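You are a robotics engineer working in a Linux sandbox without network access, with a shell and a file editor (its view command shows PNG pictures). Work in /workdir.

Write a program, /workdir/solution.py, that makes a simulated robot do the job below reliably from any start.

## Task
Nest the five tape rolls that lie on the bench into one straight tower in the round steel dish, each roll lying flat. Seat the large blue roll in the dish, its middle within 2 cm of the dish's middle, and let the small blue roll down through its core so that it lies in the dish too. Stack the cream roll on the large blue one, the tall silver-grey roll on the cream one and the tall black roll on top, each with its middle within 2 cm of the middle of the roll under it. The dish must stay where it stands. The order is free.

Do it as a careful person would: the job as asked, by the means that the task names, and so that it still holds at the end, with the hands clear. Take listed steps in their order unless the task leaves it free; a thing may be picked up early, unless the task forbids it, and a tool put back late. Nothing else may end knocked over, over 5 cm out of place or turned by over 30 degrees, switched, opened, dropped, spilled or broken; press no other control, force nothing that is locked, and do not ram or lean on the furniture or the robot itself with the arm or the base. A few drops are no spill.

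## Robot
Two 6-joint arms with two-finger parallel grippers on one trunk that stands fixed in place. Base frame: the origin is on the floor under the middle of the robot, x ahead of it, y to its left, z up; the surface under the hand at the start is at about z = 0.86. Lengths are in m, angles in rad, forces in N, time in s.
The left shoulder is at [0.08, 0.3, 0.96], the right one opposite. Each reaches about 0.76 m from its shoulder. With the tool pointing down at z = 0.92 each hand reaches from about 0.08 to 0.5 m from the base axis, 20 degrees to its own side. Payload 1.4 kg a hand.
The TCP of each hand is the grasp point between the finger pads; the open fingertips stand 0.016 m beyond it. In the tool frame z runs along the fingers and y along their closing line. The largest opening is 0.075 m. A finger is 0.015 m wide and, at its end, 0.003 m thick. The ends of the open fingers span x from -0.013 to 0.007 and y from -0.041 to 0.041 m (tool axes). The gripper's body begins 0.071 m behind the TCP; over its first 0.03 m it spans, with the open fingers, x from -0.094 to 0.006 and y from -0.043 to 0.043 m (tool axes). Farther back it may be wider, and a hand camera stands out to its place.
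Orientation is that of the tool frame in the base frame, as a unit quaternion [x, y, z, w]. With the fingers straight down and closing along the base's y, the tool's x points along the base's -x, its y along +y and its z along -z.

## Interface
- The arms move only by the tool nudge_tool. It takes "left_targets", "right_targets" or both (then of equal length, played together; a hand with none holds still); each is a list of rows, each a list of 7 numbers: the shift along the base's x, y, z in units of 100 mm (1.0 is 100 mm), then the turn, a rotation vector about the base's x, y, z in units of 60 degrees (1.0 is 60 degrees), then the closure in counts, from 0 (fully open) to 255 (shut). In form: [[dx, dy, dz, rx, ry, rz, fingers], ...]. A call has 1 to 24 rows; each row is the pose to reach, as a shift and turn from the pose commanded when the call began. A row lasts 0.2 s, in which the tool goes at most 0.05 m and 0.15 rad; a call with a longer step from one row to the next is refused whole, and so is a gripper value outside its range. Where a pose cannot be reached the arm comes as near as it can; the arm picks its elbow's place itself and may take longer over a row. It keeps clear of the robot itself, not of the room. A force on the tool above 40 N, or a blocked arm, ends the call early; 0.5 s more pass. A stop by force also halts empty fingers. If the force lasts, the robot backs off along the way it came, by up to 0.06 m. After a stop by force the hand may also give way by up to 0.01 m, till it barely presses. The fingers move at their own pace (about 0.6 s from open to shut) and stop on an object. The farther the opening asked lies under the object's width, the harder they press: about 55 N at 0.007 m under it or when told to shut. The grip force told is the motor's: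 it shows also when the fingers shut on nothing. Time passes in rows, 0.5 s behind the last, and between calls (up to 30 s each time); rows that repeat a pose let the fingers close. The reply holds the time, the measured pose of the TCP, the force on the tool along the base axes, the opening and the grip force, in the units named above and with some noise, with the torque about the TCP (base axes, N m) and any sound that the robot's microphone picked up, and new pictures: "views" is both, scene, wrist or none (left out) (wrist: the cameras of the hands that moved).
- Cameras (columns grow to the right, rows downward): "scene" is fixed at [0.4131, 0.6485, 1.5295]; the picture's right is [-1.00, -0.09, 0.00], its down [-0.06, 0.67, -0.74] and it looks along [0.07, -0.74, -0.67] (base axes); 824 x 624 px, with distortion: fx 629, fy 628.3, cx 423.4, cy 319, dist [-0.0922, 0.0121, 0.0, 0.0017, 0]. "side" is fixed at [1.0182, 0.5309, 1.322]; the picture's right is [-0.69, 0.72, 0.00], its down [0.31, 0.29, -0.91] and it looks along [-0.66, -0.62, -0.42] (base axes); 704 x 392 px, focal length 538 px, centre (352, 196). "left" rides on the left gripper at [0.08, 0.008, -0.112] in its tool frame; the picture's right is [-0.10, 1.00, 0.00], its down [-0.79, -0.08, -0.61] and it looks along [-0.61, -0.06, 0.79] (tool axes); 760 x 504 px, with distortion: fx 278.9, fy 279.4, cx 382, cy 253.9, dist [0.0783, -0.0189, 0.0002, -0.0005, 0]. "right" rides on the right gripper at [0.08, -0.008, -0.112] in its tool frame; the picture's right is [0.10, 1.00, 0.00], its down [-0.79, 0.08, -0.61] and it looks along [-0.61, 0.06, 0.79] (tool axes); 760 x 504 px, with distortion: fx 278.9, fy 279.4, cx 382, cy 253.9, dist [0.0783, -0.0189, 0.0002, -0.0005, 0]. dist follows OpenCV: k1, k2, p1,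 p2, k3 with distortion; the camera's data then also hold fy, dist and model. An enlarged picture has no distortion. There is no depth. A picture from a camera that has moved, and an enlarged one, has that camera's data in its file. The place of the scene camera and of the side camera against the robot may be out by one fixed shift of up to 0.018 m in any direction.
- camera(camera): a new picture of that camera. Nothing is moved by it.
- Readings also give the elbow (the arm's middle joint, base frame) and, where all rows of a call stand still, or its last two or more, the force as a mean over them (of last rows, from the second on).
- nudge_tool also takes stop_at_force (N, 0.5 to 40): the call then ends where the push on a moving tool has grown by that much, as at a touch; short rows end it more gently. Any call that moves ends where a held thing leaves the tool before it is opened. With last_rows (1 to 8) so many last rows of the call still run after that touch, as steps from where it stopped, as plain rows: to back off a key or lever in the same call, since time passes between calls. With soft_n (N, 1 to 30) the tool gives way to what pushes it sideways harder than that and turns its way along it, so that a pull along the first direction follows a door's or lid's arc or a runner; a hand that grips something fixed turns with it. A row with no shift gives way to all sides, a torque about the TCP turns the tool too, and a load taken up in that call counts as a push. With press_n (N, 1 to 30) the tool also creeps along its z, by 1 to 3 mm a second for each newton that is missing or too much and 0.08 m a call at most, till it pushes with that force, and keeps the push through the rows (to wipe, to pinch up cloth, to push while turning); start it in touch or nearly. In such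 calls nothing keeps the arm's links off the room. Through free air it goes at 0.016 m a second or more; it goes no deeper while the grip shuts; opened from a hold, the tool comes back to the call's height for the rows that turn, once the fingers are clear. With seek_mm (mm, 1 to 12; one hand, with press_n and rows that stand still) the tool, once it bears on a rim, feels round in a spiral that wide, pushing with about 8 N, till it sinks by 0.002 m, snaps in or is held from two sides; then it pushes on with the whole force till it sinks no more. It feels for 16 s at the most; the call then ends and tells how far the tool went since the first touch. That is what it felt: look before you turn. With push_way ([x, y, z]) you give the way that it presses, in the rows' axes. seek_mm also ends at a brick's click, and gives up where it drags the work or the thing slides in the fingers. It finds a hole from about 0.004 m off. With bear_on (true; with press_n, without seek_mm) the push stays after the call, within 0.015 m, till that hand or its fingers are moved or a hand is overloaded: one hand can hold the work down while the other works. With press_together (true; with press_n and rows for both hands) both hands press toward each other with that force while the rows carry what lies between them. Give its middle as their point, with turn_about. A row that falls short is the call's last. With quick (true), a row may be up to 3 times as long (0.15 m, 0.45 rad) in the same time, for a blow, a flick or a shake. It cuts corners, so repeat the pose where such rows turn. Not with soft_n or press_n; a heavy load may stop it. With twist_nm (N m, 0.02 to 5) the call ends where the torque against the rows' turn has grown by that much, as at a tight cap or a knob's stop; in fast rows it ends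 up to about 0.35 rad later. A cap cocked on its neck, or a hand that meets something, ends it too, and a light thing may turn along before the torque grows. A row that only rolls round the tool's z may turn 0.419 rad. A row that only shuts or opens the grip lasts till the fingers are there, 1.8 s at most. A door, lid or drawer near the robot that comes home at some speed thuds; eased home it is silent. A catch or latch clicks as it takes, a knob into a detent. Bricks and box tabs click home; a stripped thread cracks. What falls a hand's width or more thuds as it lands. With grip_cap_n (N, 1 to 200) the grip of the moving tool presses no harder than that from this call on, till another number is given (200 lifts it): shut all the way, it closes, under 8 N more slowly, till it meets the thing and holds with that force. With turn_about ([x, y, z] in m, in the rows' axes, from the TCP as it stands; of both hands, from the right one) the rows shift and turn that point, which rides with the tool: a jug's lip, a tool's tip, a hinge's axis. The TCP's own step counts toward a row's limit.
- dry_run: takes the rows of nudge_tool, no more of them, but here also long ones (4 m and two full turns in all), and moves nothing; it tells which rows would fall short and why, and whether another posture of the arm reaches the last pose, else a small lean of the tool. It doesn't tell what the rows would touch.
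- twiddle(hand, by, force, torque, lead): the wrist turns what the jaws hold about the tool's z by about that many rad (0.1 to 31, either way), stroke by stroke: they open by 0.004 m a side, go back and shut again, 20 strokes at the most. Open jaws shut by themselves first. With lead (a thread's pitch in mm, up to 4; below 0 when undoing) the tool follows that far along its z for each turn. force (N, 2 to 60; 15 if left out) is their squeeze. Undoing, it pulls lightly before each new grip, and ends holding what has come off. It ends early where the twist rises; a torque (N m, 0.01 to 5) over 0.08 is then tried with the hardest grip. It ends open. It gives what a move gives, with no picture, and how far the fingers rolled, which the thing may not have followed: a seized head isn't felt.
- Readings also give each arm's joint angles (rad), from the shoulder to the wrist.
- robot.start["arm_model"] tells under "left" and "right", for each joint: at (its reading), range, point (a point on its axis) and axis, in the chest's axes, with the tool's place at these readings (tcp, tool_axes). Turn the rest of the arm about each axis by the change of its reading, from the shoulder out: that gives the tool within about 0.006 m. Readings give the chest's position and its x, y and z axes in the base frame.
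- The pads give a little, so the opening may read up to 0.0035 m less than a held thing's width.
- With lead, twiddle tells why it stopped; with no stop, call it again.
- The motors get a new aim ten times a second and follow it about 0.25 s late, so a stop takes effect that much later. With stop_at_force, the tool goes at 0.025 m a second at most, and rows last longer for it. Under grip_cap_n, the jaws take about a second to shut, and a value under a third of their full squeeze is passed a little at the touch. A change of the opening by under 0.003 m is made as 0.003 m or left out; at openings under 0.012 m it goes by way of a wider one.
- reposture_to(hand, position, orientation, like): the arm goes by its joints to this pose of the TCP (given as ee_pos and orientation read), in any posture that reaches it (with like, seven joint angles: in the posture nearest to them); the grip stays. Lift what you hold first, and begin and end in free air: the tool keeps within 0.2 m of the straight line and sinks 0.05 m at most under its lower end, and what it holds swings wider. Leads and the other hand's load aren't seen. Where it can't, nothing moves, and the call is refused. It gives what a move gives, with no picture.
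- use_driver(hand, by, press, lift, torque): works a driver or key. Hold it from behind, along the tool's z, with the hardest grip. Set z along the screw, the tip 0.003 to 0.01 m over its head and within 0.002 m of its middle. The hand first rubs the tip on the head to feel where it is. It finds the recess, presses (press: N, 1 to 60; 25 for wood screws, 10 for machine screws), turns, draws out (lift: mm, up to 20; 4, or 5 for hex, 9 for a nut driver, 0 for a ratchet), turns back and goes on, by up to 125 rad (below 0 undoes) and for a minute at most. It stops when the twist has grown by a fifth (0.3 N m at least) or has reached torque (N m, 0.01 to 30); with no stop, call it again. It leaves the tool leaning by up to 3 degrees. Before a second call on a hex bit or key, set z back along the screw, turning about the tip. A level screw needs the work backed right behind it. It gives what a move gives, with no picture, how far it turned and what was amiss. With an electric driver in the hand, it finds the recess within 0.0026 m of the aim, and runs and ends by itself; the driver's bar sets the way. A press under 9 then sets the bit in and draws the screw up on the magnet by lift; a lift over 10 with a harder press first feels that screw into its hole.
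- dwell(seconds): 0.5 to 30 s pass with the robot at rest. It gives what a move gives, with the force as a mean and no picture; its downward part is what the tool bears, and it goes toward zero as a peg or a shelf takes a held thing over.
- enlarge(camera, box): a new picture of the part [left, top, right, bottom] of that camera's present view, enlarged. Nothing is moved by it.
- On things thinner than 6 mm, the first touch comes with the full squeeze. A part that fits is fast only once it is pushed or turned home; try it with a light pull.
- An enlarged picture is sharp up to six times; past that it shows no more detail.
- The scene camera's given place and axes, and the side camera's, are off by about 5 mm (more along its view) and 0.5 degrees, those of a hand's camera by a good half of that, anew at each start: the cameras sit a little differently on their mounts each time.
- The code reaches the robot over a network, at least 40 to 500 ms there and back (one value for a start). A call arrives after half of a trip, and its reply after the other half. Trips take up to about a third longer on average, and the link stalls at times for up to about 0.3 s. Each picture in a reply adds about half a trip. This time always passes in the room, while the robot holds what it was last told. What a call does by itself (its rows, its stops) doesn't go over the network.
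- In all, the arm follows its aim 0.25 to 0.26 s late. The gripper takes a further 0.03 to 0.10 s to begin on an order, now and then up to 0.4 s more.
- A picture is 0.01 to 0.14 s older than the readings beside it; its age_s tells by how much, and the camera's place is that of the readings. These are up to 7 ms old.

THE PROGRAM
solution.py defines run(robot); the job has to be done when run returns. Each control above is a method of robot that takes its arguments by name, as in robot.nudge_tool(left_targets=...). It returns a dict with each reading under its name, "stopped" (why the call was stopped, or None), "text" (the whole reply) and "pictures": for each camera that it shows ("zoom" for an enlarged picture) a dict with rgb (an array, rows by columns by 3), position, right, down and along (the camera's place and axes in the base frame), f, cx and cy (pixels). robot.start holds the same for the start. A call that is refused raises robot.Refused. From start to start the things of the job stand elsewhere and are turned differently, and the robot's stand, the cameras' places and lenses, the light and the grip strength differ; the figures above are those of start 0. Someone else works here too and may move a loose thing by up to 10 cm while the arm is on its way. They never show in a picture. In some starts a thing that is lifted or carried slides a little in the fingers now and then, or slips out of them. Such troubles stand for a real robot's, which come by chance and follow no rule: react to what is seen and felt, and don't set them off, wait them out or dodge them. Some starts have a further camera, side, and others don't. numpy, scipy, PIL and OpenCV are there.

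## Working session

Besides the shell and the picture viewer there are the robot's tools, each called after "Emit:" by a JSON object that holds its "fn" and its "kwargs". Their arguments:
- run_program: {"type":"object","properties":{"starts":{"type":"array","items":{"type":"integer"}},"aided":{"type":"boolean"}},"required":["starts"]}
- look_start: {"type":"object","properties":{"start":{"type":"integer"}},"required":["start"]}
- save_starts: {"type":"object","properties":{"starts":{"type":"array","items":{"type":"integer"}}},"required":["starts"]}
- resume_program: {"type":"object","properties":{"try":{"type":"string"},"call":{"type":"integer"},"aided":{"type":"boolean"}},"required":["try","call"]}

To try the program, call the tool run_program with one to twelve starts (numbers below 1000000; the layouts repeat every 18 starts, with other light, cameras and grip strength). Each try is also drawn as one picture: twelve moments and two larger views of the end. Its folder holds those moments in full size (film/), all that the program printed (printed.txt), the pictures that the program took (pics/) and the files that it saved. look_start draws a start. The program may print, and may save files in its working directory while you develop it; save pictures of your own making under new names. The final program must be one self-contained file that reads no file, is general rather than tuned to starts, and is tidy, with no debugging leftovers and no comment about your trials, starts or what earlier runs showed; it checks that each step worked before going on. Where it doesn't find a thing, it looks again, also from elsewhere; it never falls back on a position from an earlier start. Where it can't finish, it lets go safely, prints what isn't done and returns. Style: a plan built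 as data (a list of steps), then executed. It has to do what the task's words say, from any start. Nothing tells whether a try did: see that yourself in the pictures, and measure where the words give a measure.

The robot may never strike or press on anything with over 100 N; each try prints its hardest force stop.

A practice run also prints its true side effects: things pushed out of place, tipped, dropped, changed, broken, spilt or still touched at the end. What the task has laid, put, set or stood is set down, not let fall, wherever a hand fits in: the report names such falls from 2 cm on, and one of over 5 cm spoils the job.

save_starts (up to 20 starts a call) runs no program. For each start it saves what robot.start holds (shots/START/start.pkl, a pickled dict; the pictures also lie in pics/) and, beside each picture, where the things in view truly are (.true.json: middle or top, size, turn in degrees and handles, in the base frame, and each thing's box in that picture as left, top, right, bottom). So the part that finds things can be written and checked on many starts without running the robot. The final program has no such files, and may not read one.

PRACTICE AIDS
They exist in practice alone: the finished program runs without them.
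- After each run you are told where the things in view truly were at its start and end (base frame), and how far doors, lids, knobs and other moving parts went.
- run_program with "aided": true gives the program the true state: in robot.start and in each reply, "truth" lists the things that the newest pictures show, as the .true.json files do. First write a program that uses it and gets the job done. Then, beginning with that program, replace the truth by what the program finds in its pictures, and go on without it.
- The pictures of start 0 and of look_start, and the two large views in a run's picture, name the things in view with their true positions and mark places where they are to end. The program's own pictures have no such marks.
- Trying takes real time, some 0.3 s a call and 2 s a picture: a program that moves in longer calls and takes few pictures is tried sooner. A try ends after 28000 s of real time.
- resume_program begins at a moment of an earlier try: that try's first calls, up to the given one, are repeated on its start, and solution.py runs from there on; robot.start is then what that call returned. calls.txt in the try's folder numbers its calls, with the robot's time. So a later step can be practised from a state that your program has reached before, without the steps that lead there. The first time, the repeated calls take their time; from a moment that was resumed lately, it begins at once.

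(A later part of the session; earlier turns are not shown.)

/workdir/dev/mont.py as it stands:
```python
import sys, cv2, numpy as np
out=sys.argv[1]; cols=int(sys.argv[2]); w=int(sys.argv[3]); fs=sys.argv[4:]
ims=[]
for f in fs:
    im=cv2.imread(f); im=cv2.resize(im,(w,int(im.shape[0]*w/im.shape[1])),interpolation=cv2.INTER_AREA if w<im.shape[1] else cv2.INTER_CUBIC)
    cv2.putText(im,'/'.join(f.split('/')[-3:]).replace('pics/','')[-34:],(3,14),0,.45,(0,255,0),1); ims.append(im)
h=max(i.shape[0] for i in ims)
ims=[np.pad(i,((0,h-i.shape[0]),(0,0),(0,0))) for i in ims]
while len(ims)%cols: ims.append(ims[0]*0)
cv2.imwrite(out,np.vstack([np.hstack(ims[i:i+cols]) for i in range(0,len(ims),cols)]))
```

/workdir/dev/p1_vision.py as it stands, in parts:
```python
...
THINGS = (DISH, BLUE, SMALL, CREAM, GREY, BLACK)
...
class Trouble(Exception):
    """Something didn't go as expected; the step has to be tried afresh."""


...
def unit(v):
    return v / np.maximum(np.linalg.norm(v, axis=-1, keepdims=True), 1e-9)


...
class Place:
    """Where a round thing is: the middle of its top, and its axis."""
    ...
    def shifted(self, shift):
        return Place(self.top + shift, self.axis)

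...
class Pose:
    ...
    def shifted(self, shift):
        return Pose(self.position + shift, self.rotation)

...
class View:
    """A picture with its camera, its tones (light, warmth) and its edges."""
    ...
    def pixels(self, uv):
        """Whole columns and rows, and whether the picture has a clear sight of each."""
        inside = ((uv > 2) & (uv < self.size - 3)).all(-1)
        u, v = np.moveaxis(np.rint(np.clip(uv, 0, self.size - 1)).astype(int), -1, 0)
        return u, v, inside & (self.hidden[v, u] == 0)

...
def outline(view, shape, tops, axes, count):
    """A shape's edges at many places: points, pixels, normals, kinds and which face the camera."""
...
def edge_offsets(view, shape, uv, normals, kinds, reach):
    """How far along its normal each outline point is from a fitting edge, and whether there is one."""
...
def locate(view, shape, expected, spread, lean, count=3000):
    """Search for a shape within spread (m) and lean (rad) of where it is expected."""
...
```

```bash
cd /workdir; cat > dev/ctx.sh <<'E'
#!/bin/bash
# show the lines before each TROUBLE
grep -B${2:-6} -E "TROUBLE|Traceback" runs/$1/log.txt | cut -c1-${3:-170}
E
chmod +x dev/ctx.sh; dev/ctx.sh 006_start0 7; echo ======; dev/ctx.sh 006_start1 7 | head -64
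```

```text
75   move r 4 ask [-1 -3 -8] got [0 0 0] z922 F8 gap 15.7/255  
75   fit#96 small e0.74 c0.86 s0.70 OK d [-0 -0 -0] ax [-0.8 -0.8] err [-14 -6 -0] T[525 56 918] t0 hold [-4 -20 4] [28.9  0.9]
75   fit#97 large* e0.82 c1.00 s0.35 OK d [-0 -0 -0] ax [0.1 0. ] err [-14 -7 1] T[533 65 898] t0
75 LOWER right 
76   move r 8 ask [9 6 -25] got [4 3 0] z922 F10 gap 15.7/255  right hand out of reach, approached as far as the arm can: row 4 (row 4: the arm can't take that pose from 
77   move r 4 ask [-2 -1 -4] got [-1 -2 -1] z921 F12 gap 15.7/255  
77   fit#98 small e0.69 c0.85 s0.70 OK d [1 0 0] ax [-1.3 -1.1] err [-13 -6 -1] T[528 58 918] t1 hold [-5 -21 5] [28.8  0.9]
77 TROUBLE the small blue roll can't be seated as it is held
--
96    -> right pitch 35 hold [-2 -23 7]
96 PICK right small 
97   move r 5 ask [0 0 0] got [0 0 1] z976 F2 gap 33.8/140  
98   move r 14 ask [177 86 -28] got [175 84 -26] z950 F4 gap 33.8/140  
98   fit#106 small e0.77 c1.00 s1.00 OK d [3 1 -2] ax [0.2 0.2] err [-10 -10 -1] T[464 -219 878] t0
99   move r 7 ask [20 7 -39] got [24 9 -32] z918 F2 gap 33.8/140  
99   fit#107 small e0.19 c0.25 s1.00 NO d [10 8 1] ax [1.  0.1] err [-54 -24 -0] T[518 -197 878] t0
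99 TROUBLE the small blue roll isn't where it was
--
120   move r 4 ask [0 1 -7] got [-0 0 -6] z940 F9 gap 14.6/255  
120   fit#127 small e0.80 c0.74 s0.68 OK d [0 -0 -0] ax [ 0.3 -0.2] err [-13 -7 1] T[531 67 930] t1 hold [-2 24 9] [36.2 -0. ]
120   fit#128 large* e0.72 c1.00 s0.64 OK d [0 0 -0] ax [-0.1 -0.1] err [-14 -7 1] T[533 65 898] t0
120 STEER right small 0.4041 0.017
121   move r 5 ask [1 1 -19] got [1 2 -18] z922 F6 gap 14.6/255  
121   fit#129 small e0.51 c1.00 s0.66 NO d [5 -0 6] ax [9.4 5.6] err [-9 -7 6] T[532 68 912] t1
121   fit#130 small e0.55 c1.00 s1.00 NO d [25 4 -39] ax [16.9 15.5] err [11 -3 -39] T[532 68 912] t1
121 TROUBLE the small blue roll can't be made out in the fingers
--
153 STEER right small 0.4041 0.035
154   move r 4 ask [7 4 3] got [8 4 14] z946 F6 gap 14.9/255  
154   fit#155 small e0.80 c0.74 s0.64 OK d [1 1 -1] ax [-0.7 -1. ] err [-14 -6 -0] T[525 62 940] t1 hold [-4 24 6] [31.3 -0.8]
154   fit#156 large* e0.69 c1.00 s0.62 OK d [-0 0 -0] ax [ 0.  -0.1] err [-14 -7 1] T[533 65 898] t0
155   move r 4 ask [-1 -1 -11] got [-1 -1 -21] z925 F6 gap 14.9/255  
155   fit#157 small e0.81 c0.44 s0.64 NO d [0 0 0] ax [0.2 0.4] err [-13 -7 0] T[523 61 918] t0
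155   fit#158 small e0.54 c1.00 s1.00 NO d [-8 -1 -32] ax [20.5 19.7] err [-21 -7 -32] T[523 61 918] t0
155 TROUBLE the small blue roll can't be made out in the fingers
--
228   fit#223 silve e0.70 c0.82 s0.80 OK d [-0 0 0] ax [-0.2  0.1] err [-14 -7 1] T[610 280 908] t0
229   move l 4 ask [-3 0 5] got [-4 -0 -1] z893 F7 gap 39.2/121  
229   fit#224 silve e0.69 c0.78 s0.79 OK d [-0 -0 0] ax [-0. -0.] err [-14 -7 1] T[610 280 908] t0
230   move l 4 ask [1 0 7] got [1 -1 6] z899 F12 gap 39.2/121  
230   fit#225 silve e0.69 c0.84 s0.81 OK d [0 -0 0] ax [-0.1 -0.1] err [-14 -8 2] T[610 280 908] t0
231   move l 5 ask [0 0 0] got [0 1 0] z899 F1 gap 20.8/255  
232   move l 7 ask [0 0 40] got [1 1 49] z948 F1 gap 0.0/255 stopped in row 6 (left hand): the held thing left the tool; the commanded pose is now the measured one stoppe
232 TROUBLE the left arm was stopped: stopped in row 6 (left hand): the held thing left the tool; the commanded pose is now the measured one
======
17   move l 6 ask [-1 -0 -31] got [1 0 -28] z883 F8 gap 38.0/126  
17   fit#11 large e0.67 c0.97 s0.85 OK d [-1 1 -1] ax [ 0.2 -0. ] err [7 7 6] T[477 -72 884] t0
18   move l 5 ask [0 0 0] got [0 0 0] z883 F2 gap 18.0/255  
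19   move l 7 ask [0 0 40] got [-3 3 28] z911 F4 gap 18.0/255  
19   fit#12 large e0.55 c0.91 s0.74 NO d [4 1 1] ax [ 1.4 -1.3] err [7 6 8] T[477 -68 912] t2
19   fit#13 large e0.60 c1.00 s0.72 OK d [22 -6 -17] ax [ 27.6 -27.5] err [26 -0 -9] T[477 -68 912] t2 hold [-11 -43 29] [ 70.  -11.5]
19 PUT left large
19 TROUBLE the large blue roll can't be seated as it is held
--
39   fit#22 large e0.66 c1.00 s0.91 OK d [3 1 1] ax [0.2 0.5] err [16 -1 8] T[481 -70 884] t0
40   move l 4 ask [9 1 5] got [9 2 -2] z906 F4 gap 38.0/126  
40   fit#23 large e0.62 c1.00 s0.93 OK d [1 -0 0] ax [0.  0.2] err [17 -1 8] T[481 -70 884] t0
41   move l 6 ask [1 -1 -24] got [0 -1 -24] z882 F3 gap 38.0/126  
41   fit#24 large e0.61 c0.93 s0.86 OK d [-1 1 -1] ax [0.  0.1] err [15 0 8] T[481 -70 884] t0
42   move l 5 ask [0 0 0] got [1 -0 0] z882 F0 gap 18.0/255  
43   move l 7 ask [0 0 40] got [2 -2 35] z918 F5 gap 0.0/255 stopped in row 6 (left hand): the held thing left the tool; the commanded pose is now the measured one stoppe
43 TROUBLE the left arm was stopped: stopped in row 6 (left hand): the held thing left the tool; the commanded pose is now the measured one
--
61   fit#35 large e0.59 c0.99 s0.89 OK d [-1 1 -1] ax [-0.  0.] err [14 -2 8] T[487 -79 884] t0
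62   move l 4 ask [-4 3 -1] got [-4 4 -9] z874 F6 gap 38.0/126  
62   fit#36 large e0.59 c0.95 s0.83 OK d [-1 -0 -0] ax [0.  0.1] err [13 -2 8] T[487 -79 884] t0
63   move l 4 ask [-1 -1 7] got [-1 1 1] z875 F2 gap 38.0/126  
63   fit#37 large e0.60 c0.96 s0.82 OK d [0 -1 1] ax [ 0.1 -0. ] err [13 -3 8] T[487 -79 884] t0
64   move l 5 ask [0 0 0] got [-1 -1 2] z877 F3 gap 17.1/255  
65   move l 7 ask [0 0 40] got [-2 2 27] z904 F3 gap 0.0/255 stopped in row 6 (left hand): the held thing left the tool; the commanded pose is now the measured one stoppe
65 TROUBLE the left arm was stopped: stopped in row 6 (left hand): the held thing left the tool; the commanded pose is now the measured one
--
83   move l 4 ask [-2 2 -4] got [-2 0 -4] z882 F2 gap 38.0/126  
83   fit#49 large e0.62 c0.98 s0.85 OK d [-0 1 -0] ax [-0.1  0. ] err [6 7 7] T[490 -75 884] t0
84   move l 5 ask [0 0 0] got [-1 1 -0] z881 F2 gap 16.8/255  
85   move l 7 ask [-2 1 40] got [-3 3 26] z907 F11 gap 16.8/255  
85   fit#50 large e0.54 c0.91 s0.74 NO d [1 -0 -0] ax [ 1.7 -1. ] err [8 4 7] T[486 -70 910] t2
85   fit#51 large e0.62 c1.00 s0.66 OK d [27 0 -11] ax [ 27.4 -20. ] err [34 5 -3] T[486 -70 910] t2 hold [-21 -40 25] [ 61.7 -13.8]
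85 PUT left large
85 TROUBLE the large blue roll can't be seated as it is held
--
88   move l 11 ask [5 1 -44] got [16 -8 -20] z882 F6 gap 16.8/255  
89   move l 4 ask [0 0 -4] got [2 -1 -1] z881 F6 gap 16.5/255  
89 RELEASE left 0.014
90   move l 5 ask [0 0 0] got [-4 4 -13] z868 F4 gap 30.7/151  
91   move l 10 ask [0 0 51] got [-6 5 26] z894 F3 gap 30.7/151  
92   move l 7 ask [-1 3 48] got [-0 3 47] z942 F2 gap 30.7/151  
92   fit#52 large e0.51 c1.00 s1.00 NO d [-12 2 15] ax [5.5 3.1] err [21 -4 42] T[475 -71 884] t0
92 TROUBLE the large blue roll isn't where it was put
--
188   move l 7 ask [0 0 40] got [-8 -2 22] z914 F7 gap 20.3/255  
188   fit#149 silve e0.63 c0.81 s0.72 OK d [1 3 0] ax [2.8 0.7] err [-11 -9 1] T[601 381 927] t3 hold [-6 -44 -4] [34.7  0.4]
188 PUT left silve
189   move l 4 ask [0 0 13] got [0 0 14] z928 F8 gap 20.3/255  
190   move l 15 ask [-39 -209 71] got [-36 -201 63] z991 F5 gap 20.3/255  
190   fit#150 silve e0.52 c0.86 s0.72 NO d [0 -0 0] ax [ 1.1 -0.5] err [-10 -4 1] T[535 171 1004] t2
190   fit#151 silve e0.52 c0.84 s0.72 NO d [1 -1 -0] ax [ 1.  -0.3] err [-9 -5 0] T[535 171 1004] t2
190 TROUBLE the silver-grey roll can't be made out in the fingers
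--
224   fit#171 silve e0.57 c0.84 s0.71 OK d [0 1 1] ax [3.2 0.1] err [-4 -10 3] T[477 323 925] t4 hold [-6 -45 -5] [29.6  0.3]
224 PUT left silve
225   move l 7 ask [0 0 48] got [2 0 49] z960 F5 gap 20.0/255  
226   move l 13 ask [60 -152 34] got [62 -148 43] z1002 F8 gap 19.1/255  
226   fit#172 silve e0.54 c0.85 s0.71 NO d [-0 2 2] ax [-3.6  1.2] err [-4 -2 4] T[525 169 1017] t3
226   fit#173 silve e0.58 c1.00 s0.77 OK d [28 -26 15] ax [10.4 -3.6] err [24 -30 17] T[525 169 1017] t3 hold [-43 -62 -1] [41.5  0.5]
226   fit#174 cream e0.45 c0.57 s0.96 NO d [1 -4 5] ax [-0.7  1.3] err [-3 -4 6] T[524 163 924] t0
226 TROUBLE the cream roll isn't where it was
--
228   move l 9 ask [5 5 -35] got [26 5 -4] z900 F10 gap 19.1/255  
```

```bash
cd /workdir; python3 dev/mont.py /tmp/m.png 3 640 runs/006_start0/fits/{129,157,225}.jpg runs/006_start1/fits/{012,013,052,150,174,036}.jpg
```

```text
(no output)
```

View /tmp/m.png

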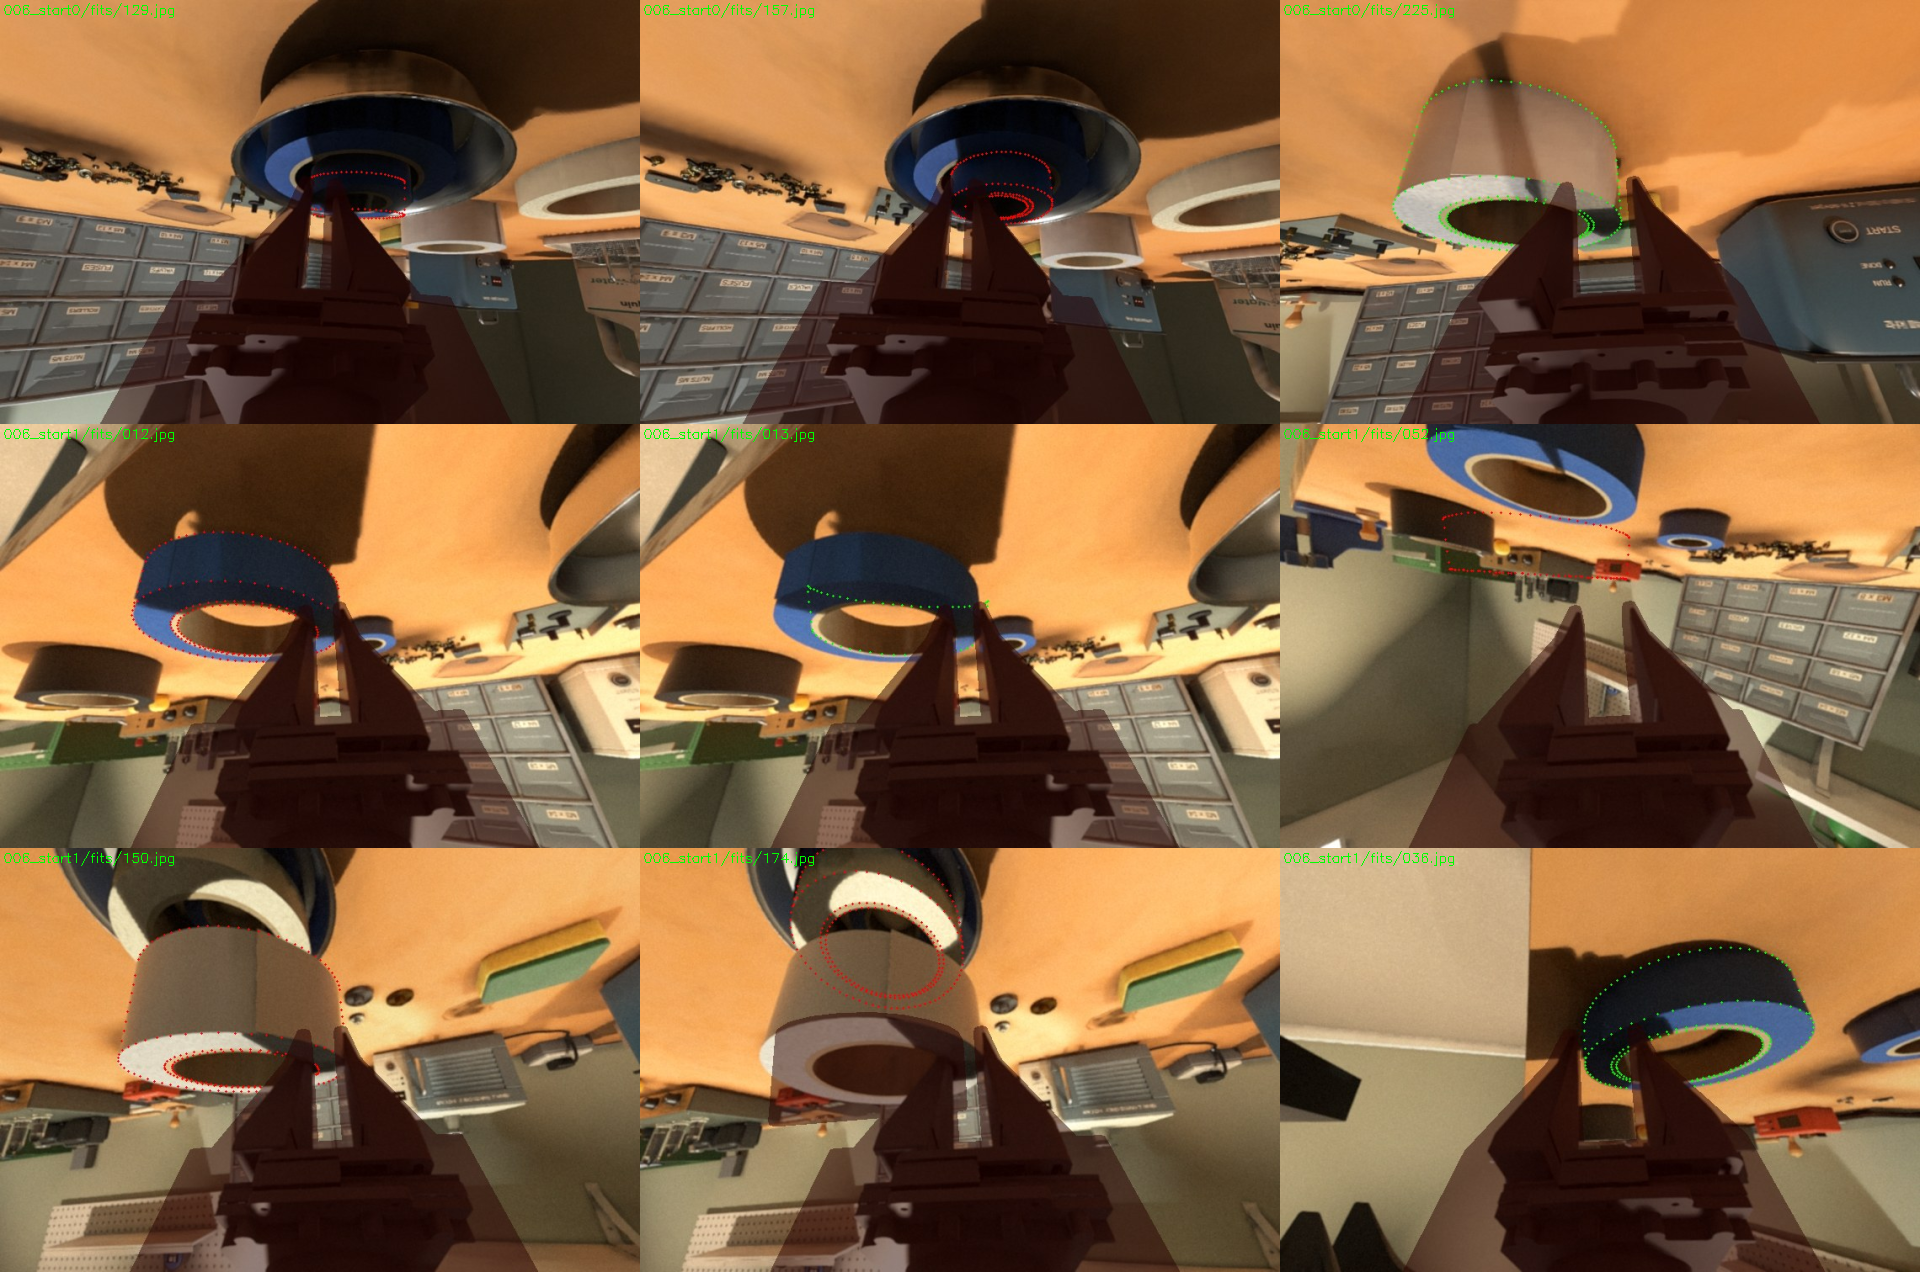

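```bash
cd /workdir; awk '$1>=48 && $1<=70' runs/006_start0/log.txt | grep -v "large\*" | cut -c1-135
```

```text
48   move r 7 ask [0 0 40] got [-1 0 43] z924 F4 gap 16.5/255  
48   fit#48 small e0.88 c0.91 s0.70 OK d [-1 1 -0] ax [-0.4  0.1] err [-8 -5 -3] T[647 -247 922] t0 hold [-5 -20 4] [34.4 -0. ]
48 PUT right small
49   move r 21 ask [-135 297 37] got [-130 297 51] z975 F8 gap 16.5/255  
49   fit#49 small e0.72 c0.95 s0.72 OK d [0 1 -1] ax [-1.2 -1.2] err [-11 -2 -0] T[530 54 970] t1 hold [-5 -20 5] [34.2 -0.3]
49 STEER right small 0.6594 0.047
50   move r 6 ask [3 8 -29] got [1 5 -45] z930 F2 gap 16.5/255  
50   fit#51 small e0.66 c0.89 s0.71 OK d [-0 -0 0] ax [1.8 1.7] err [-14 -6 0] T[532 59 924] t2 hold [-4 -20 4] [34.5 -0.2]
51   move r 5 ask [2 4 16] got [2 6 16] z946 F7 gap 16.5/255  
51   fit#53 small e0.70 c0.93 s0.72 OK d [-1 0 0] ax [-0.2 -0.2] err [-14 -6 1] T[534 65 940] t1 hold [-4 -20 4] [34.5 -0.3]
52   move r 4 ask [0 -2 -0] got [-2 -2 -4] z942 F3 gap 16.5/255  
52   fit#55 small e0.69 c0.91 s0.71 OK d [0 0 -0] ax [0.1 0.3] err [-13 -7 -1] T[532 64 938] t1 hold [-4 -20 4] [34.3 -0.1]
52 STEER right small 0.6594 0.035
53   move r 4 ask [2 -1 -8] got [1 -1 -7] z935 F9 gap 16.5/255  
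53   fit#57 small e0.68 c0.92 s0.71 OK d [0 -0 0] ax [ 0.2 -0.2] err [-12 -7 0] T[532 64 930] t1 hold [-4 -20 4] [34.3 -0.5]
54   move r 4 ask [2 -1 -1] got [1 -0 1] z936 F7 gap 16.5/255  
54   fit#59 small e0.68 c0.92 s0.71 OK d [1 0 0] ax [-0.3 -0. ] err [-12 -7 -0] T[533 65 932] t1 hold [-5 -21 4] [34.3 -0.2]
55   move r 4 ask [0 -2 -2] got [-0 -2 -4] z932 F3 gap 16.5/255  
55   fit#61 small e0.66 c0.92 s0.70 OK d [0 0 -0] ax [-0.  -0.2] err [-12 -6 -0] T[532 63 926] t1 hold [-5 -21 5] [34.  -0.3]
55 STEER right small 0.6594 0.017
56   move r 5 ask [0 -0 -16] got [1 0 -16] z916 F7 gap 16.5/255  
56   fit#63 small e0.60 c0.90 s0.69 OK d [-0 -0 0] ax [-1.   0.1] err [-13 -6 1] T[533 62 910] t0 hold [-5 -21 4] [33.2  0.6]
56 LOWER right 
57   move r 6 ask [0 0 -17] got [1 0 -9] z907 F2 gap 16.5/255  
58   move r 4 ask [0 0 -4] got [1 0 -1] z906 F2 gap 16.5/255  
58   fit#65 small* e0.65 c0.86 s0.67 OK d [-1 -0 -0] ax [-0.4 -0.5] err [-14 -7 0] T[535 63 902] t1 hold [-4 -20 3] [33.7  0. ]
59   move r 6 ask [-2 -1 42] got [-0 -1 43] z950 F4 gap 16.5/255  
60   move r 5 ask [-8 -5 12] got [-9 -7 6] z956 F5 gap 15.9/255  
60   fit#66 small e0.72 c0.97 s0.71 OK d [1 0 -1] ax [-2.6 -1.3] err [-14 -6 -1] T[527 55 951] t4 hold [-4 -21 4] [30.2  0.7]
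60 STEER right small 0.6586 0.047
61   move r 5 ask [-6 -4 -10] got [-5 -3 -5] z951 F6 gap 15.9/255  
61   fit#68 small e0.72 c0.85 s0.70 OK d [0 0 -0] ax [-0.8 -0.3] err [-14 -6 -1] T[522 52 946] t1 hold [-4 -21 5] [30.2  0.8]
62   move r 4 ask [-2 -1 -5] got [-2 -1 -3] z948 F1 gap 15.9/255  
62   fit#70 small e0.72 c0.87 s0.70 OK d [0 0 0] ax [-0.3 -0.1] err [-13 -6 -0] T[520 51 944] t1 hold [-5 -21 5] [30.1  0.6]
63   move r 4 ask [-1 -2 -2] got [-4 -2 -18] z931 F5 gap 15.9/255  
63   fit#72 small e0.73 c0.90 s0.70 OK d [-0 -1 0] ax [0.7 1.1] err [-13 -6 0] T[515 48 924] t2 hold [-4 -21 4] [29.3  1.3]
64   move r 5 ask [1 -2 15] got [2 0 19] z949 F5 gap 15.9/255  
64   fit#74 small e0.73 c0.85 s0.70 OK d [0 1 -1] ax [ 0.6 -0.4] err [-13 -5 0] T[517 49 944] t0 hold [-4 -21 5] [30.1  0.7]
65   move r 4 ask [2 -0 -3] got [1 0 -3] z947 F7 gap 15.9/255  
65   fit#76 small e0.73 c0.84 s0.71 OK d [-0 -0 0] ax [ 0.3 -0.4] err [-14 -6 0] T[518 49 940] t0 hold [-4 -21 5] [30.   0.5]
65 STEER right small 0.6586 0.035
66   move r 5 ask [5 4 -12] got [6 4 -9] z938 F3 gap 15.7/255  
66   fit#78 small e0.68 c0.86 s0.70 OK d [-0 0 1] ax [-0.9 -1. ] err [-14 -5 1] T[524 52 932] t1 hold [-5 -21 4] [29.   0.5]
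67   move r 4 ask [-5 -3 -4] got [-6 -5 -10] z928 F7 gap 15.7/255  
67   fit#80 small e0.74 c0.91 s0.70 OK d [-0 -0 0] ax [-0.   0.9] err [-15 -5 0] T[519 46 922] t1 hold [-4 -21 4] [29.   1.1]
68   move r 4 ask [0 3 5] got [4 4 20] z948 F6 gap 15.7/255  
68   fit#82 small e0.70 c0.86 s0.71 OK d [1 1 -1] ax [-0.6 -0.8] err [-14 -5 -0] T[523 50 944] t1 hold [-4 -20 5] [29.9  0.5]
69   move r 5 ask [-1 2 -15] got [-1 3 -17] z932 F6 gap 15.7/255  
69   fit#84 small e0.70 c0.87 s0.70 OK d [0 -0 1] ax [-0.8 -0.4] err [-13 -6 0] T[522 52 928] t1 hold [-5 -21 4] [28.8  0.6]
70   move r 4 ask [-5 -3 1] got [-6 -3 -8] z924 F3 gap 15.7/255  
70   fit#86 small e0.68 c0.94 s0.70 OK d [-0 -0 -0] ax [0.7 1.1] err [-14 -6 0] T[516 49 918] t2 hold [-4 -20 4] [29.   1.1]
70 STEER right small 0.6586 0.017
```

```bash
cd /workdir; awk '$1>=190 && $1<=206' runs/006_start1/log.txt | cut -c1-175 | head -30; echo; awk '$1>=232 && $1<=250' runs/006_start1/log.txt | grep -v move | cut -c1-175 | head -24; du -sh runs/*
```

```text
190   move l 15 ask [-39 -209 71] got [-36 -201 63] z991 F5 gap 20.3/255  
190   fit#150 silve e0.52 c0.86 s0.72 NO d [0 -0 0] ax [ 1.1 -0.5] err [-10 -4 1] T[535 171 1004] t2
190   fit#151 silve e0.52 c0.84 s0.72 NO d [1 -1 -0] ax [ 1.  -0.3] err [-9 -5 0] T[535 171 1004] t2
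190 TROUBLE the silver-grey roll can't be made out in the fingers
190 CLEAR_HANDS
190 PUT_DOWN left 
191   move l 13 ask [-65 149 -62] got [-68 144 -54] z937 F4 gap 20.3/255  
191 LOWER left 
192   move l 11 ask [3 5 -42] got [4 4 -34] z902 F2 gap 20.3/255  
193   move l 4 ask [0 0 -4] got [-1 -0 -3] z899 F1 gap 20.3/255  
194   move l 4 ask [0 0 -4] got [-0 0 -4] z895 F1 gap 20.3/255  
195   move l 4 ask [0 0 -4] got [2 0 -1] z894 F1 gap 20.3/255  
195 RELEASE left 0.014
196   move l 5 ask [0 0 0] got [3 0 1] z895 F2 gap 34.2/138  
197   move l 11 ask [0 0 58] got [3 0 50] z944 F2 gap 34.2/138  
198   move l 6 ask [-10 -1 33] got [-9 -1 32] z977 F2 gap 34.2/138  
198   fit#152 silve e0.65 c1.00 s0.89 OK d [-0 -4 -3] ax [0.4 1.2] err [-11 -11 -3] T[487 322 908] t0
199   move l 16 ask [-219 -59 -14] got [-216 -57 -4] z972 F2 gap 34.2/138  
199 SURVEY
201   fit#153 dish* e0.65 c1.00 s0.68 OK d [-0 1 -10] ax [-1.9  3.4] err [3 -4 -10] T[518 163 902] t0
202   fit#154 cream e0.94 c1.00 s1.00 OK d [9 -11 1] ax [-0.1  0.3] err [7 -10 4] T[524 160 924] t0
203   fit#155 black e0.91 c1.00 s1.00 OK d [0 -0 4] ax [0.  0.4] err [1 -9 4] T[517 -343 908] t0
204   fit#156 silve e0.94 c1.00 s0.91 OK d [17 3 3] ax [-0.1  0.3] err [6 -8 1] T[487 322 908] t0
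204    -> {'dish': '[521 159 902]', 'cream': '[531 150 927]', 'black': '[518 -352 908]', 'silve': '[493 314 908]', 'large': '[519 161 900]', 'small': '[519 160 896]'}
204 CHOOSE_HOLD cream  
204    -> left pitch 30 hold [-3 -46 3]
204 PICK left cream 
205   move l 5 ask [0 0 0] got [-0 0 -0] z972 F1 gap 38.3/126  
206   move l 19 ask [262 -105 12] got [258 -105 13] z986 F6 gap 38.3/126  
206   fit#157 cream e0.67 c0.92 s1.00 OK d [-18 7 -2] ax [0.2 0.7] err [-11 -4 2] T[524 160 924] t0

232   fit#175 silve e0.41 c1.00 s1.00 NO d [-2 -0 -5] ax [16.6 -3.7] err [17 -27 30] T[483 339 908] t0
232 TROUBLE the silver-grey roll isn't where it was put
232 CLEAR_HANDS
233 SURVEY
235   fit#176 dish* e0.67 c0.88 s0.68 OK d [-1 2 -11] ax [-2.2  3.8] err [2 -2 -11] T[518 163 902] t0
236   fit#177 silve e0.88 c1.00 s1.00 OK d [-12 17 -33] ax [-0.   0.4] err [7 -9 2] T[483 339 908] t0
237   fit#178 cream e0.94 c1.00 s1.00 OK d [11 -11 3] ax [0.  0.3] err [6 -10 5] T[524 163 924] t0
238   fit#179 black e0.91 c1.00 s1.00 OK d [-0 0 5] ax [0.  0.3] err [1 -9 5] T[517 -343 908] t0
238    -> {'dish': '[520 161 902]', 'silve': '[490 330 908]', 'cream': '[530 153 928]', 'black': '[518 -352 908]', 'large': '[518 163 900]', 'small': '[518 162 896]'}
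238 CHOOSE_HOLD cream  
238    -> left pitch 30 hold [-3 -46 3]
238 PICK left cream 
240   fit#180 cream e0.67 c0.93 s1.00 OK d [-10 7 -2] ax [-0.5 -1. ] err [-4 -3 2] T[524 163 924] t0
241   fit#181 cream e0.63 c0.89 s0.95 OK d [-1 1 -1] ax [-0.1 -0.2] err [-5 -3 2] T[524 163 924] t0
242   fit#182 cream e0.58 c0.73 s0.86 OK d [0 1 -0] ax [ 0.  -0.1] err [-5 -1 2] T[524 163 924] t0
244   fit#183 cream e0.58 c0.82 s0.74 OK d [1 -1 1] ax [ 1.8 -0.4] err [-5 -2 3] T[521 164 951] t2 hold [-4 -45 4] [30.5 -0.2]
244 PUT left cream
245   fit#184 cream e0.59 c0.75 s0.74 OK d [-0 0 -0] ax [ 0.6 -0.3] err [-3 -2 3] T[519 166 957] t2 hold [-3 -45 4] [30.6 -0. ]
245   fit#185 large* e0.77 c1.00 s0.32 OK d [-0 -4 5] ax [-1.5  0.9] err [-5 -2 7] T[523 161 898] t0
245 STEER left cream -0.2913 0.018
246   fit#186 cream e0.57 c0.77 s0.74 OK d [0 -0 -0] ax [ 0.4 -0.4] err [-2 -0 -3] T[523 164 944] t2 hold [-4 -44 4] [30.8  0.1]
246   fit#187 large* e0.68 c0.94 s0.16 OK d [0 -0 1] ax [-0.1 -0.3] err [-5 2 2] T[523 161 898] t0
246 LOWER left 
248   fit#188 cream e0.60 c0.77 s0.74 OK d [0 0 -1] ax [-1.7  1. ] err [-3 -0 -4] T[522 164 928] t4 hold [-4 -44 5] [29.3  0.5]
38M	runs/002_start0
39M	runs/003_start0
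43M	runs/004_start12
44M	runs/004_start15
43M	runs/004_start2
43M	runs/005_start0
241M	runs/006_start0
251M	runs/006_start1
```

```bash
cd /workdir; df -h /workdir | tail -1; du -sh runs/006_start0/*; python3 dev/mont.py /tmp/m.png 3 640 runs/006_start1/fits/{153,176,001,188}.jpg $(ls runs/006_start0/fits/*.jpg | tail -2)
```

```text
/dev/vda        252G  2.2G   79G   3% /
8.0K	runs/006_start0/calls.txt
3.1M	runs/006_start0/film
1.4M	runs/006_start0/film.png
128M	runs/006_start0/fits
52K	runs/006_start0/log.txt
109M	runs/006_start0/pics
4.0K	runs/006_start0/printed.txt
56K	runs/006_start0/solution.py
```

View /tmp/m.png

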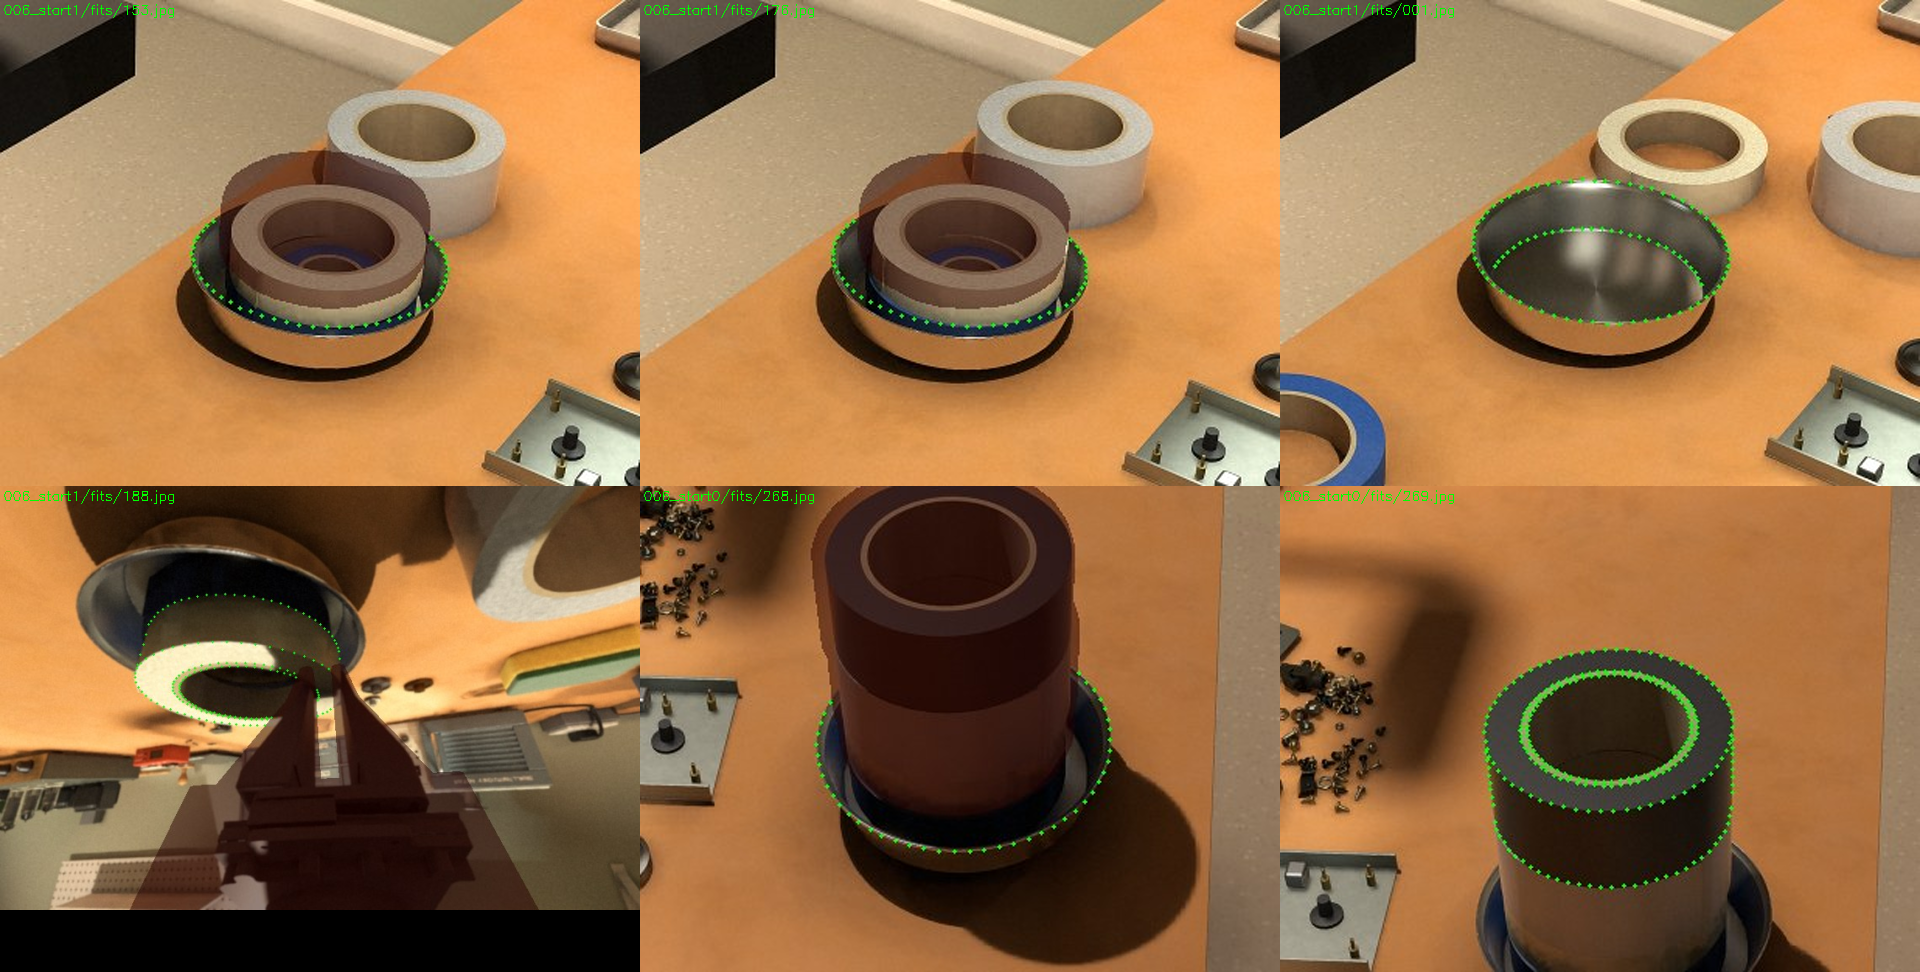

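```bash
cd /workdir; cat > dev/ds.py <<'E'
exec(open('/workdir/dev/p1_vision.py').read())
import pickle,glob,sys,time
np.set_printoptions(suppress=True,precision=2,linewidth=200)
BY={s.name:s for s in THINGS}
def load(f):
    d=pickle.load(open(f,'rb'))
    pic=dict(rgb=cv2.imdecode(d['rgb'],1),position=d['origin'],right=d['axes'][0],down=d['axes'][1],along=d['axes'][2],f=d['focal'][0],fy=d['focal'][1],cx=d['centre'][0]+.5,cy=d['centre'][1]+.5,dist=d['dist'])
    v=View(pic,1,d['bench']); v.hidden=cv2.imdecode(d['hidden'],0); v._rgb=pic['rgb']
    return v,replace(BY[d['shape']],sunk=bool(d['sunk'])),Place(*d['expected']),d
def draw(v,shape,place,name,col=(0,255,0)):
    im=v._rgb[:,:,::-1].copy(); im[v.hidden>0]//=2
    _,uv,_,_,seen=(x[0] for x in outline(v,shape,place.top[None],place.axis[None],64))
    for u in uv[seen&v.pixels(uv)[2]]: cv2.circle(im,(int(round(u[0])),int(round(u[1]))),1,col,-1)
    cv2.imwrite(name,im)
E
cat > dev/t_score.py <<'E'
exec(open('dev/ds.py').read())
def feats(v,sh,pl):
    pts,uv,n,kinds,seen=(a[0] for a in outline(v,sh,pl.top[None],pl.axis[None],96))
    use=seen&v.pixels(uv)[2]
    if use.sum()<25: return None
    uv,n,kinds=uv[use],n[use],kinds[use]
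    steps=np.arange(-4,4.01,.5)
    lines=(uv[:,None]+steps[:,None]*n[:,None]).astype(np.float32)
    prof=cv2.remap(v.tone,lines[...,0],lines[...,1],cv2.INTER_LINEAR,borderMode=cv2.BORDER_REPLICATE)
    t=np.stack([n[:,1],-n[:,0]],1); lines=(uv[:,None]+np.array([-.5,.5])[:,None]*t[:,None]).astype(np.float32)
    pt=cv2.remap(v.tone,lines[...,0],lines[...,1],cv2.INTER_LINEAR,borderMode=cv2.BORDER_REPLICATE)
    off,found=edge_offsets(v,sh,uv,n,kinds,2)
    g=prof[:,2:]-prof[:,:-2]
    k=np.clip(np.rint(off*2).astype(int)+7,0,14)
    gr=np.hypot(*[cv2.Sobel(v.tone,cv2.CV_32F,1,0)[::3,::3,c]/8 for c in (0,1)])
    return dict(off=off,found=found,kinds=kinds,s=np.linalg.norm(g[np.arange(len(k)),k],axis=1),gn=np.linalg.norm(g[:,7],axis=1),gt=np.linalg.norm(pt[:,1]-pt[:,0],axis=1),noise=np.percentile(gr,40),px=np.linalg.norm(pl.top-v.origin)/v.focal[0],n=len(uv))
rng=np.random.default_rng(0); P=[];N=[]
fs=sorted(glob.glob('runs/006*/fits/*.pkl'))
for f in fs[::3]:
    v,sh,ex,d=load(f)
    if d['true'] is None: continue
    pl=Place(d['fit'][0],d['fit'][1])
    if np.linalg.norm(pl.top-d['true'][0])<.022 and pl.tilt<.08:
        x=feats(v,sh,pl)
        if x: x.update(f=f,e=d['fit'][2],c=d['fit'][3],sh=sh.name); P.append(x)
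    sft=unit(rng.normal(size=3)*[1,1,.2])*rng.uniform(.04,.08)
    fit=locate(v,sh,ex.shifted(sft),.025,.1 if rng.random()<.6 else .4)
    if np.linalg.norm(fit.place.top-pl.top)>.012 and fit.edges>0:
        x=feats(v,sh,fit.place)
        if x: x.update(f=f,e=fit.edges,c=fit.colour,sh=sh.name); N.append(x)
pickle.dump((P,N),open('/tmp/pn.pkl','wb')); print(len(P),len(N))
E
time python3 dev/t_score.py; cat > dev/t_score2.py <<'E'
import pickle,numpy as np
np.set_printoptions(suppress=True,precision=2,linewidth=200)
P,N=pickle.load(open('/tmp/pn.pkl','rb'))
print('noise',np.percentile([x['noise'] for x in P],[0,50,100])*100)
def rep(name,fn):
    p=np.array([fn(x) for x in P]); n=np.array([fn(x) for x in N])
    print('%-28s P'%name,np.percentile(p,[0,2,10,50]),'N',np.percentile(n,[50,90,98,100]),'overlap',(n>np.percentile(p,2)).mean().round(3),(p<np.percentile(n,98)).mean().round(3))
rep('old',lambda x:x['e'])
for s0 in (.02,.04):
  for sg in (1,1.5):
    rep(f'str {s0} {sg}',lambda x:np.mean(x['found']*x['s']**2/(x['s']**2+s0**2)*np.exp(-(x['off']/sg)**2)))
    rep(f'dir {s0} {sg}',lambda x:np.mean(x['found']*x['gn']**2/(x['gn']**2+s0**2/4+8*x['gt']**2)*np.exp(-(x['off']/sg)**2)))
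  for k in (4,10,25): rep(f'onlydir {s0} {k}',lambda x:np.mean(x['gn']**2/(x['gn']**2+s0**2/4+k*x['gt']**2)))
E
python3 dev/t_score2.py
```

```text
160 144
noise [0.37 0.53 0.87]
old                          P [0.42 0.57 0.63 0.75] N [0.45 0.67 0.8  0.94] overlap 0.264 0.581
str 0.02 1                   P [0.32 0.55 0.61 0.74] N [0.39 0.64 0.76 0.91] overlap 0.229 0.544
dir 0.02 1                   P [0.21 0.47 0.53 0.66] N [0.24 0.53 0.67 0.89] overlap 0.146 0.519
str 0.02 1.5                 P [0.42 0.64 0.71 0.83] N [0.46 0.72 0.83 0.96] overlap 0.243 0.469
dir 0.02 1.5                 P [0.26 0.55 0.61 0.73] N [0.3  0.59 0.71 0.94] overlap 0.132 0.438
onlydir 0.02 4               P [0.51 0.74 0.83 0.91] N [0.51 0.78 0.86 0.99] overlap 0.132 0.156
onlydir 0.02 10              P [0.4  0.65 0.75 0.86] N [0.41 0.71 0.8  0.97] overlap 0.139 0.212
onlydir 0.02 25              P [0.28 0.55 0.66 0.78] N [0.3  0.61 0.7  0.93] overlap 0.146 0.194
str 0.04 1                   P [0.25 0.51 0.57 0.71] N [0.32 0.59 0.71 0.91] overlap 0.222 0.494
dir 0.04 1                   P [0.2  0.46 0.52 0.66] N [0.24 0.52 0.66 0.89] overlap 0.146 0.519
str 0.04 1.5                 P [0.33 0.61 0.68 0.79] N [0.39 0.67 0.79 0.95] overlap 0.208 0.469
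dir 0.04 1.5                 P [0.24 0.54 0.6  0.72] N [0.28 0.58 0.7  0.93] overlap 0.132 0.438
onlydir 0.04 4               P [0.46 0.73 0.82 0.9 ] N [0.46 0.76 0.84 0.98] overlap 0.132 0.156
onlydir 0.04 10              P [0.37 0.64 0.74 0.85] N [0.38 0.69 0.77 0.96] overlap 0.132 0.156
onlydir 0.04 25              P [0.27 0.54 0.65 0.77] N [0.29 0.6  0.69 0.92] overlap 0.146 0.175
real	0m54.770s
user	0m54.444s
sys	0m0.600s
```

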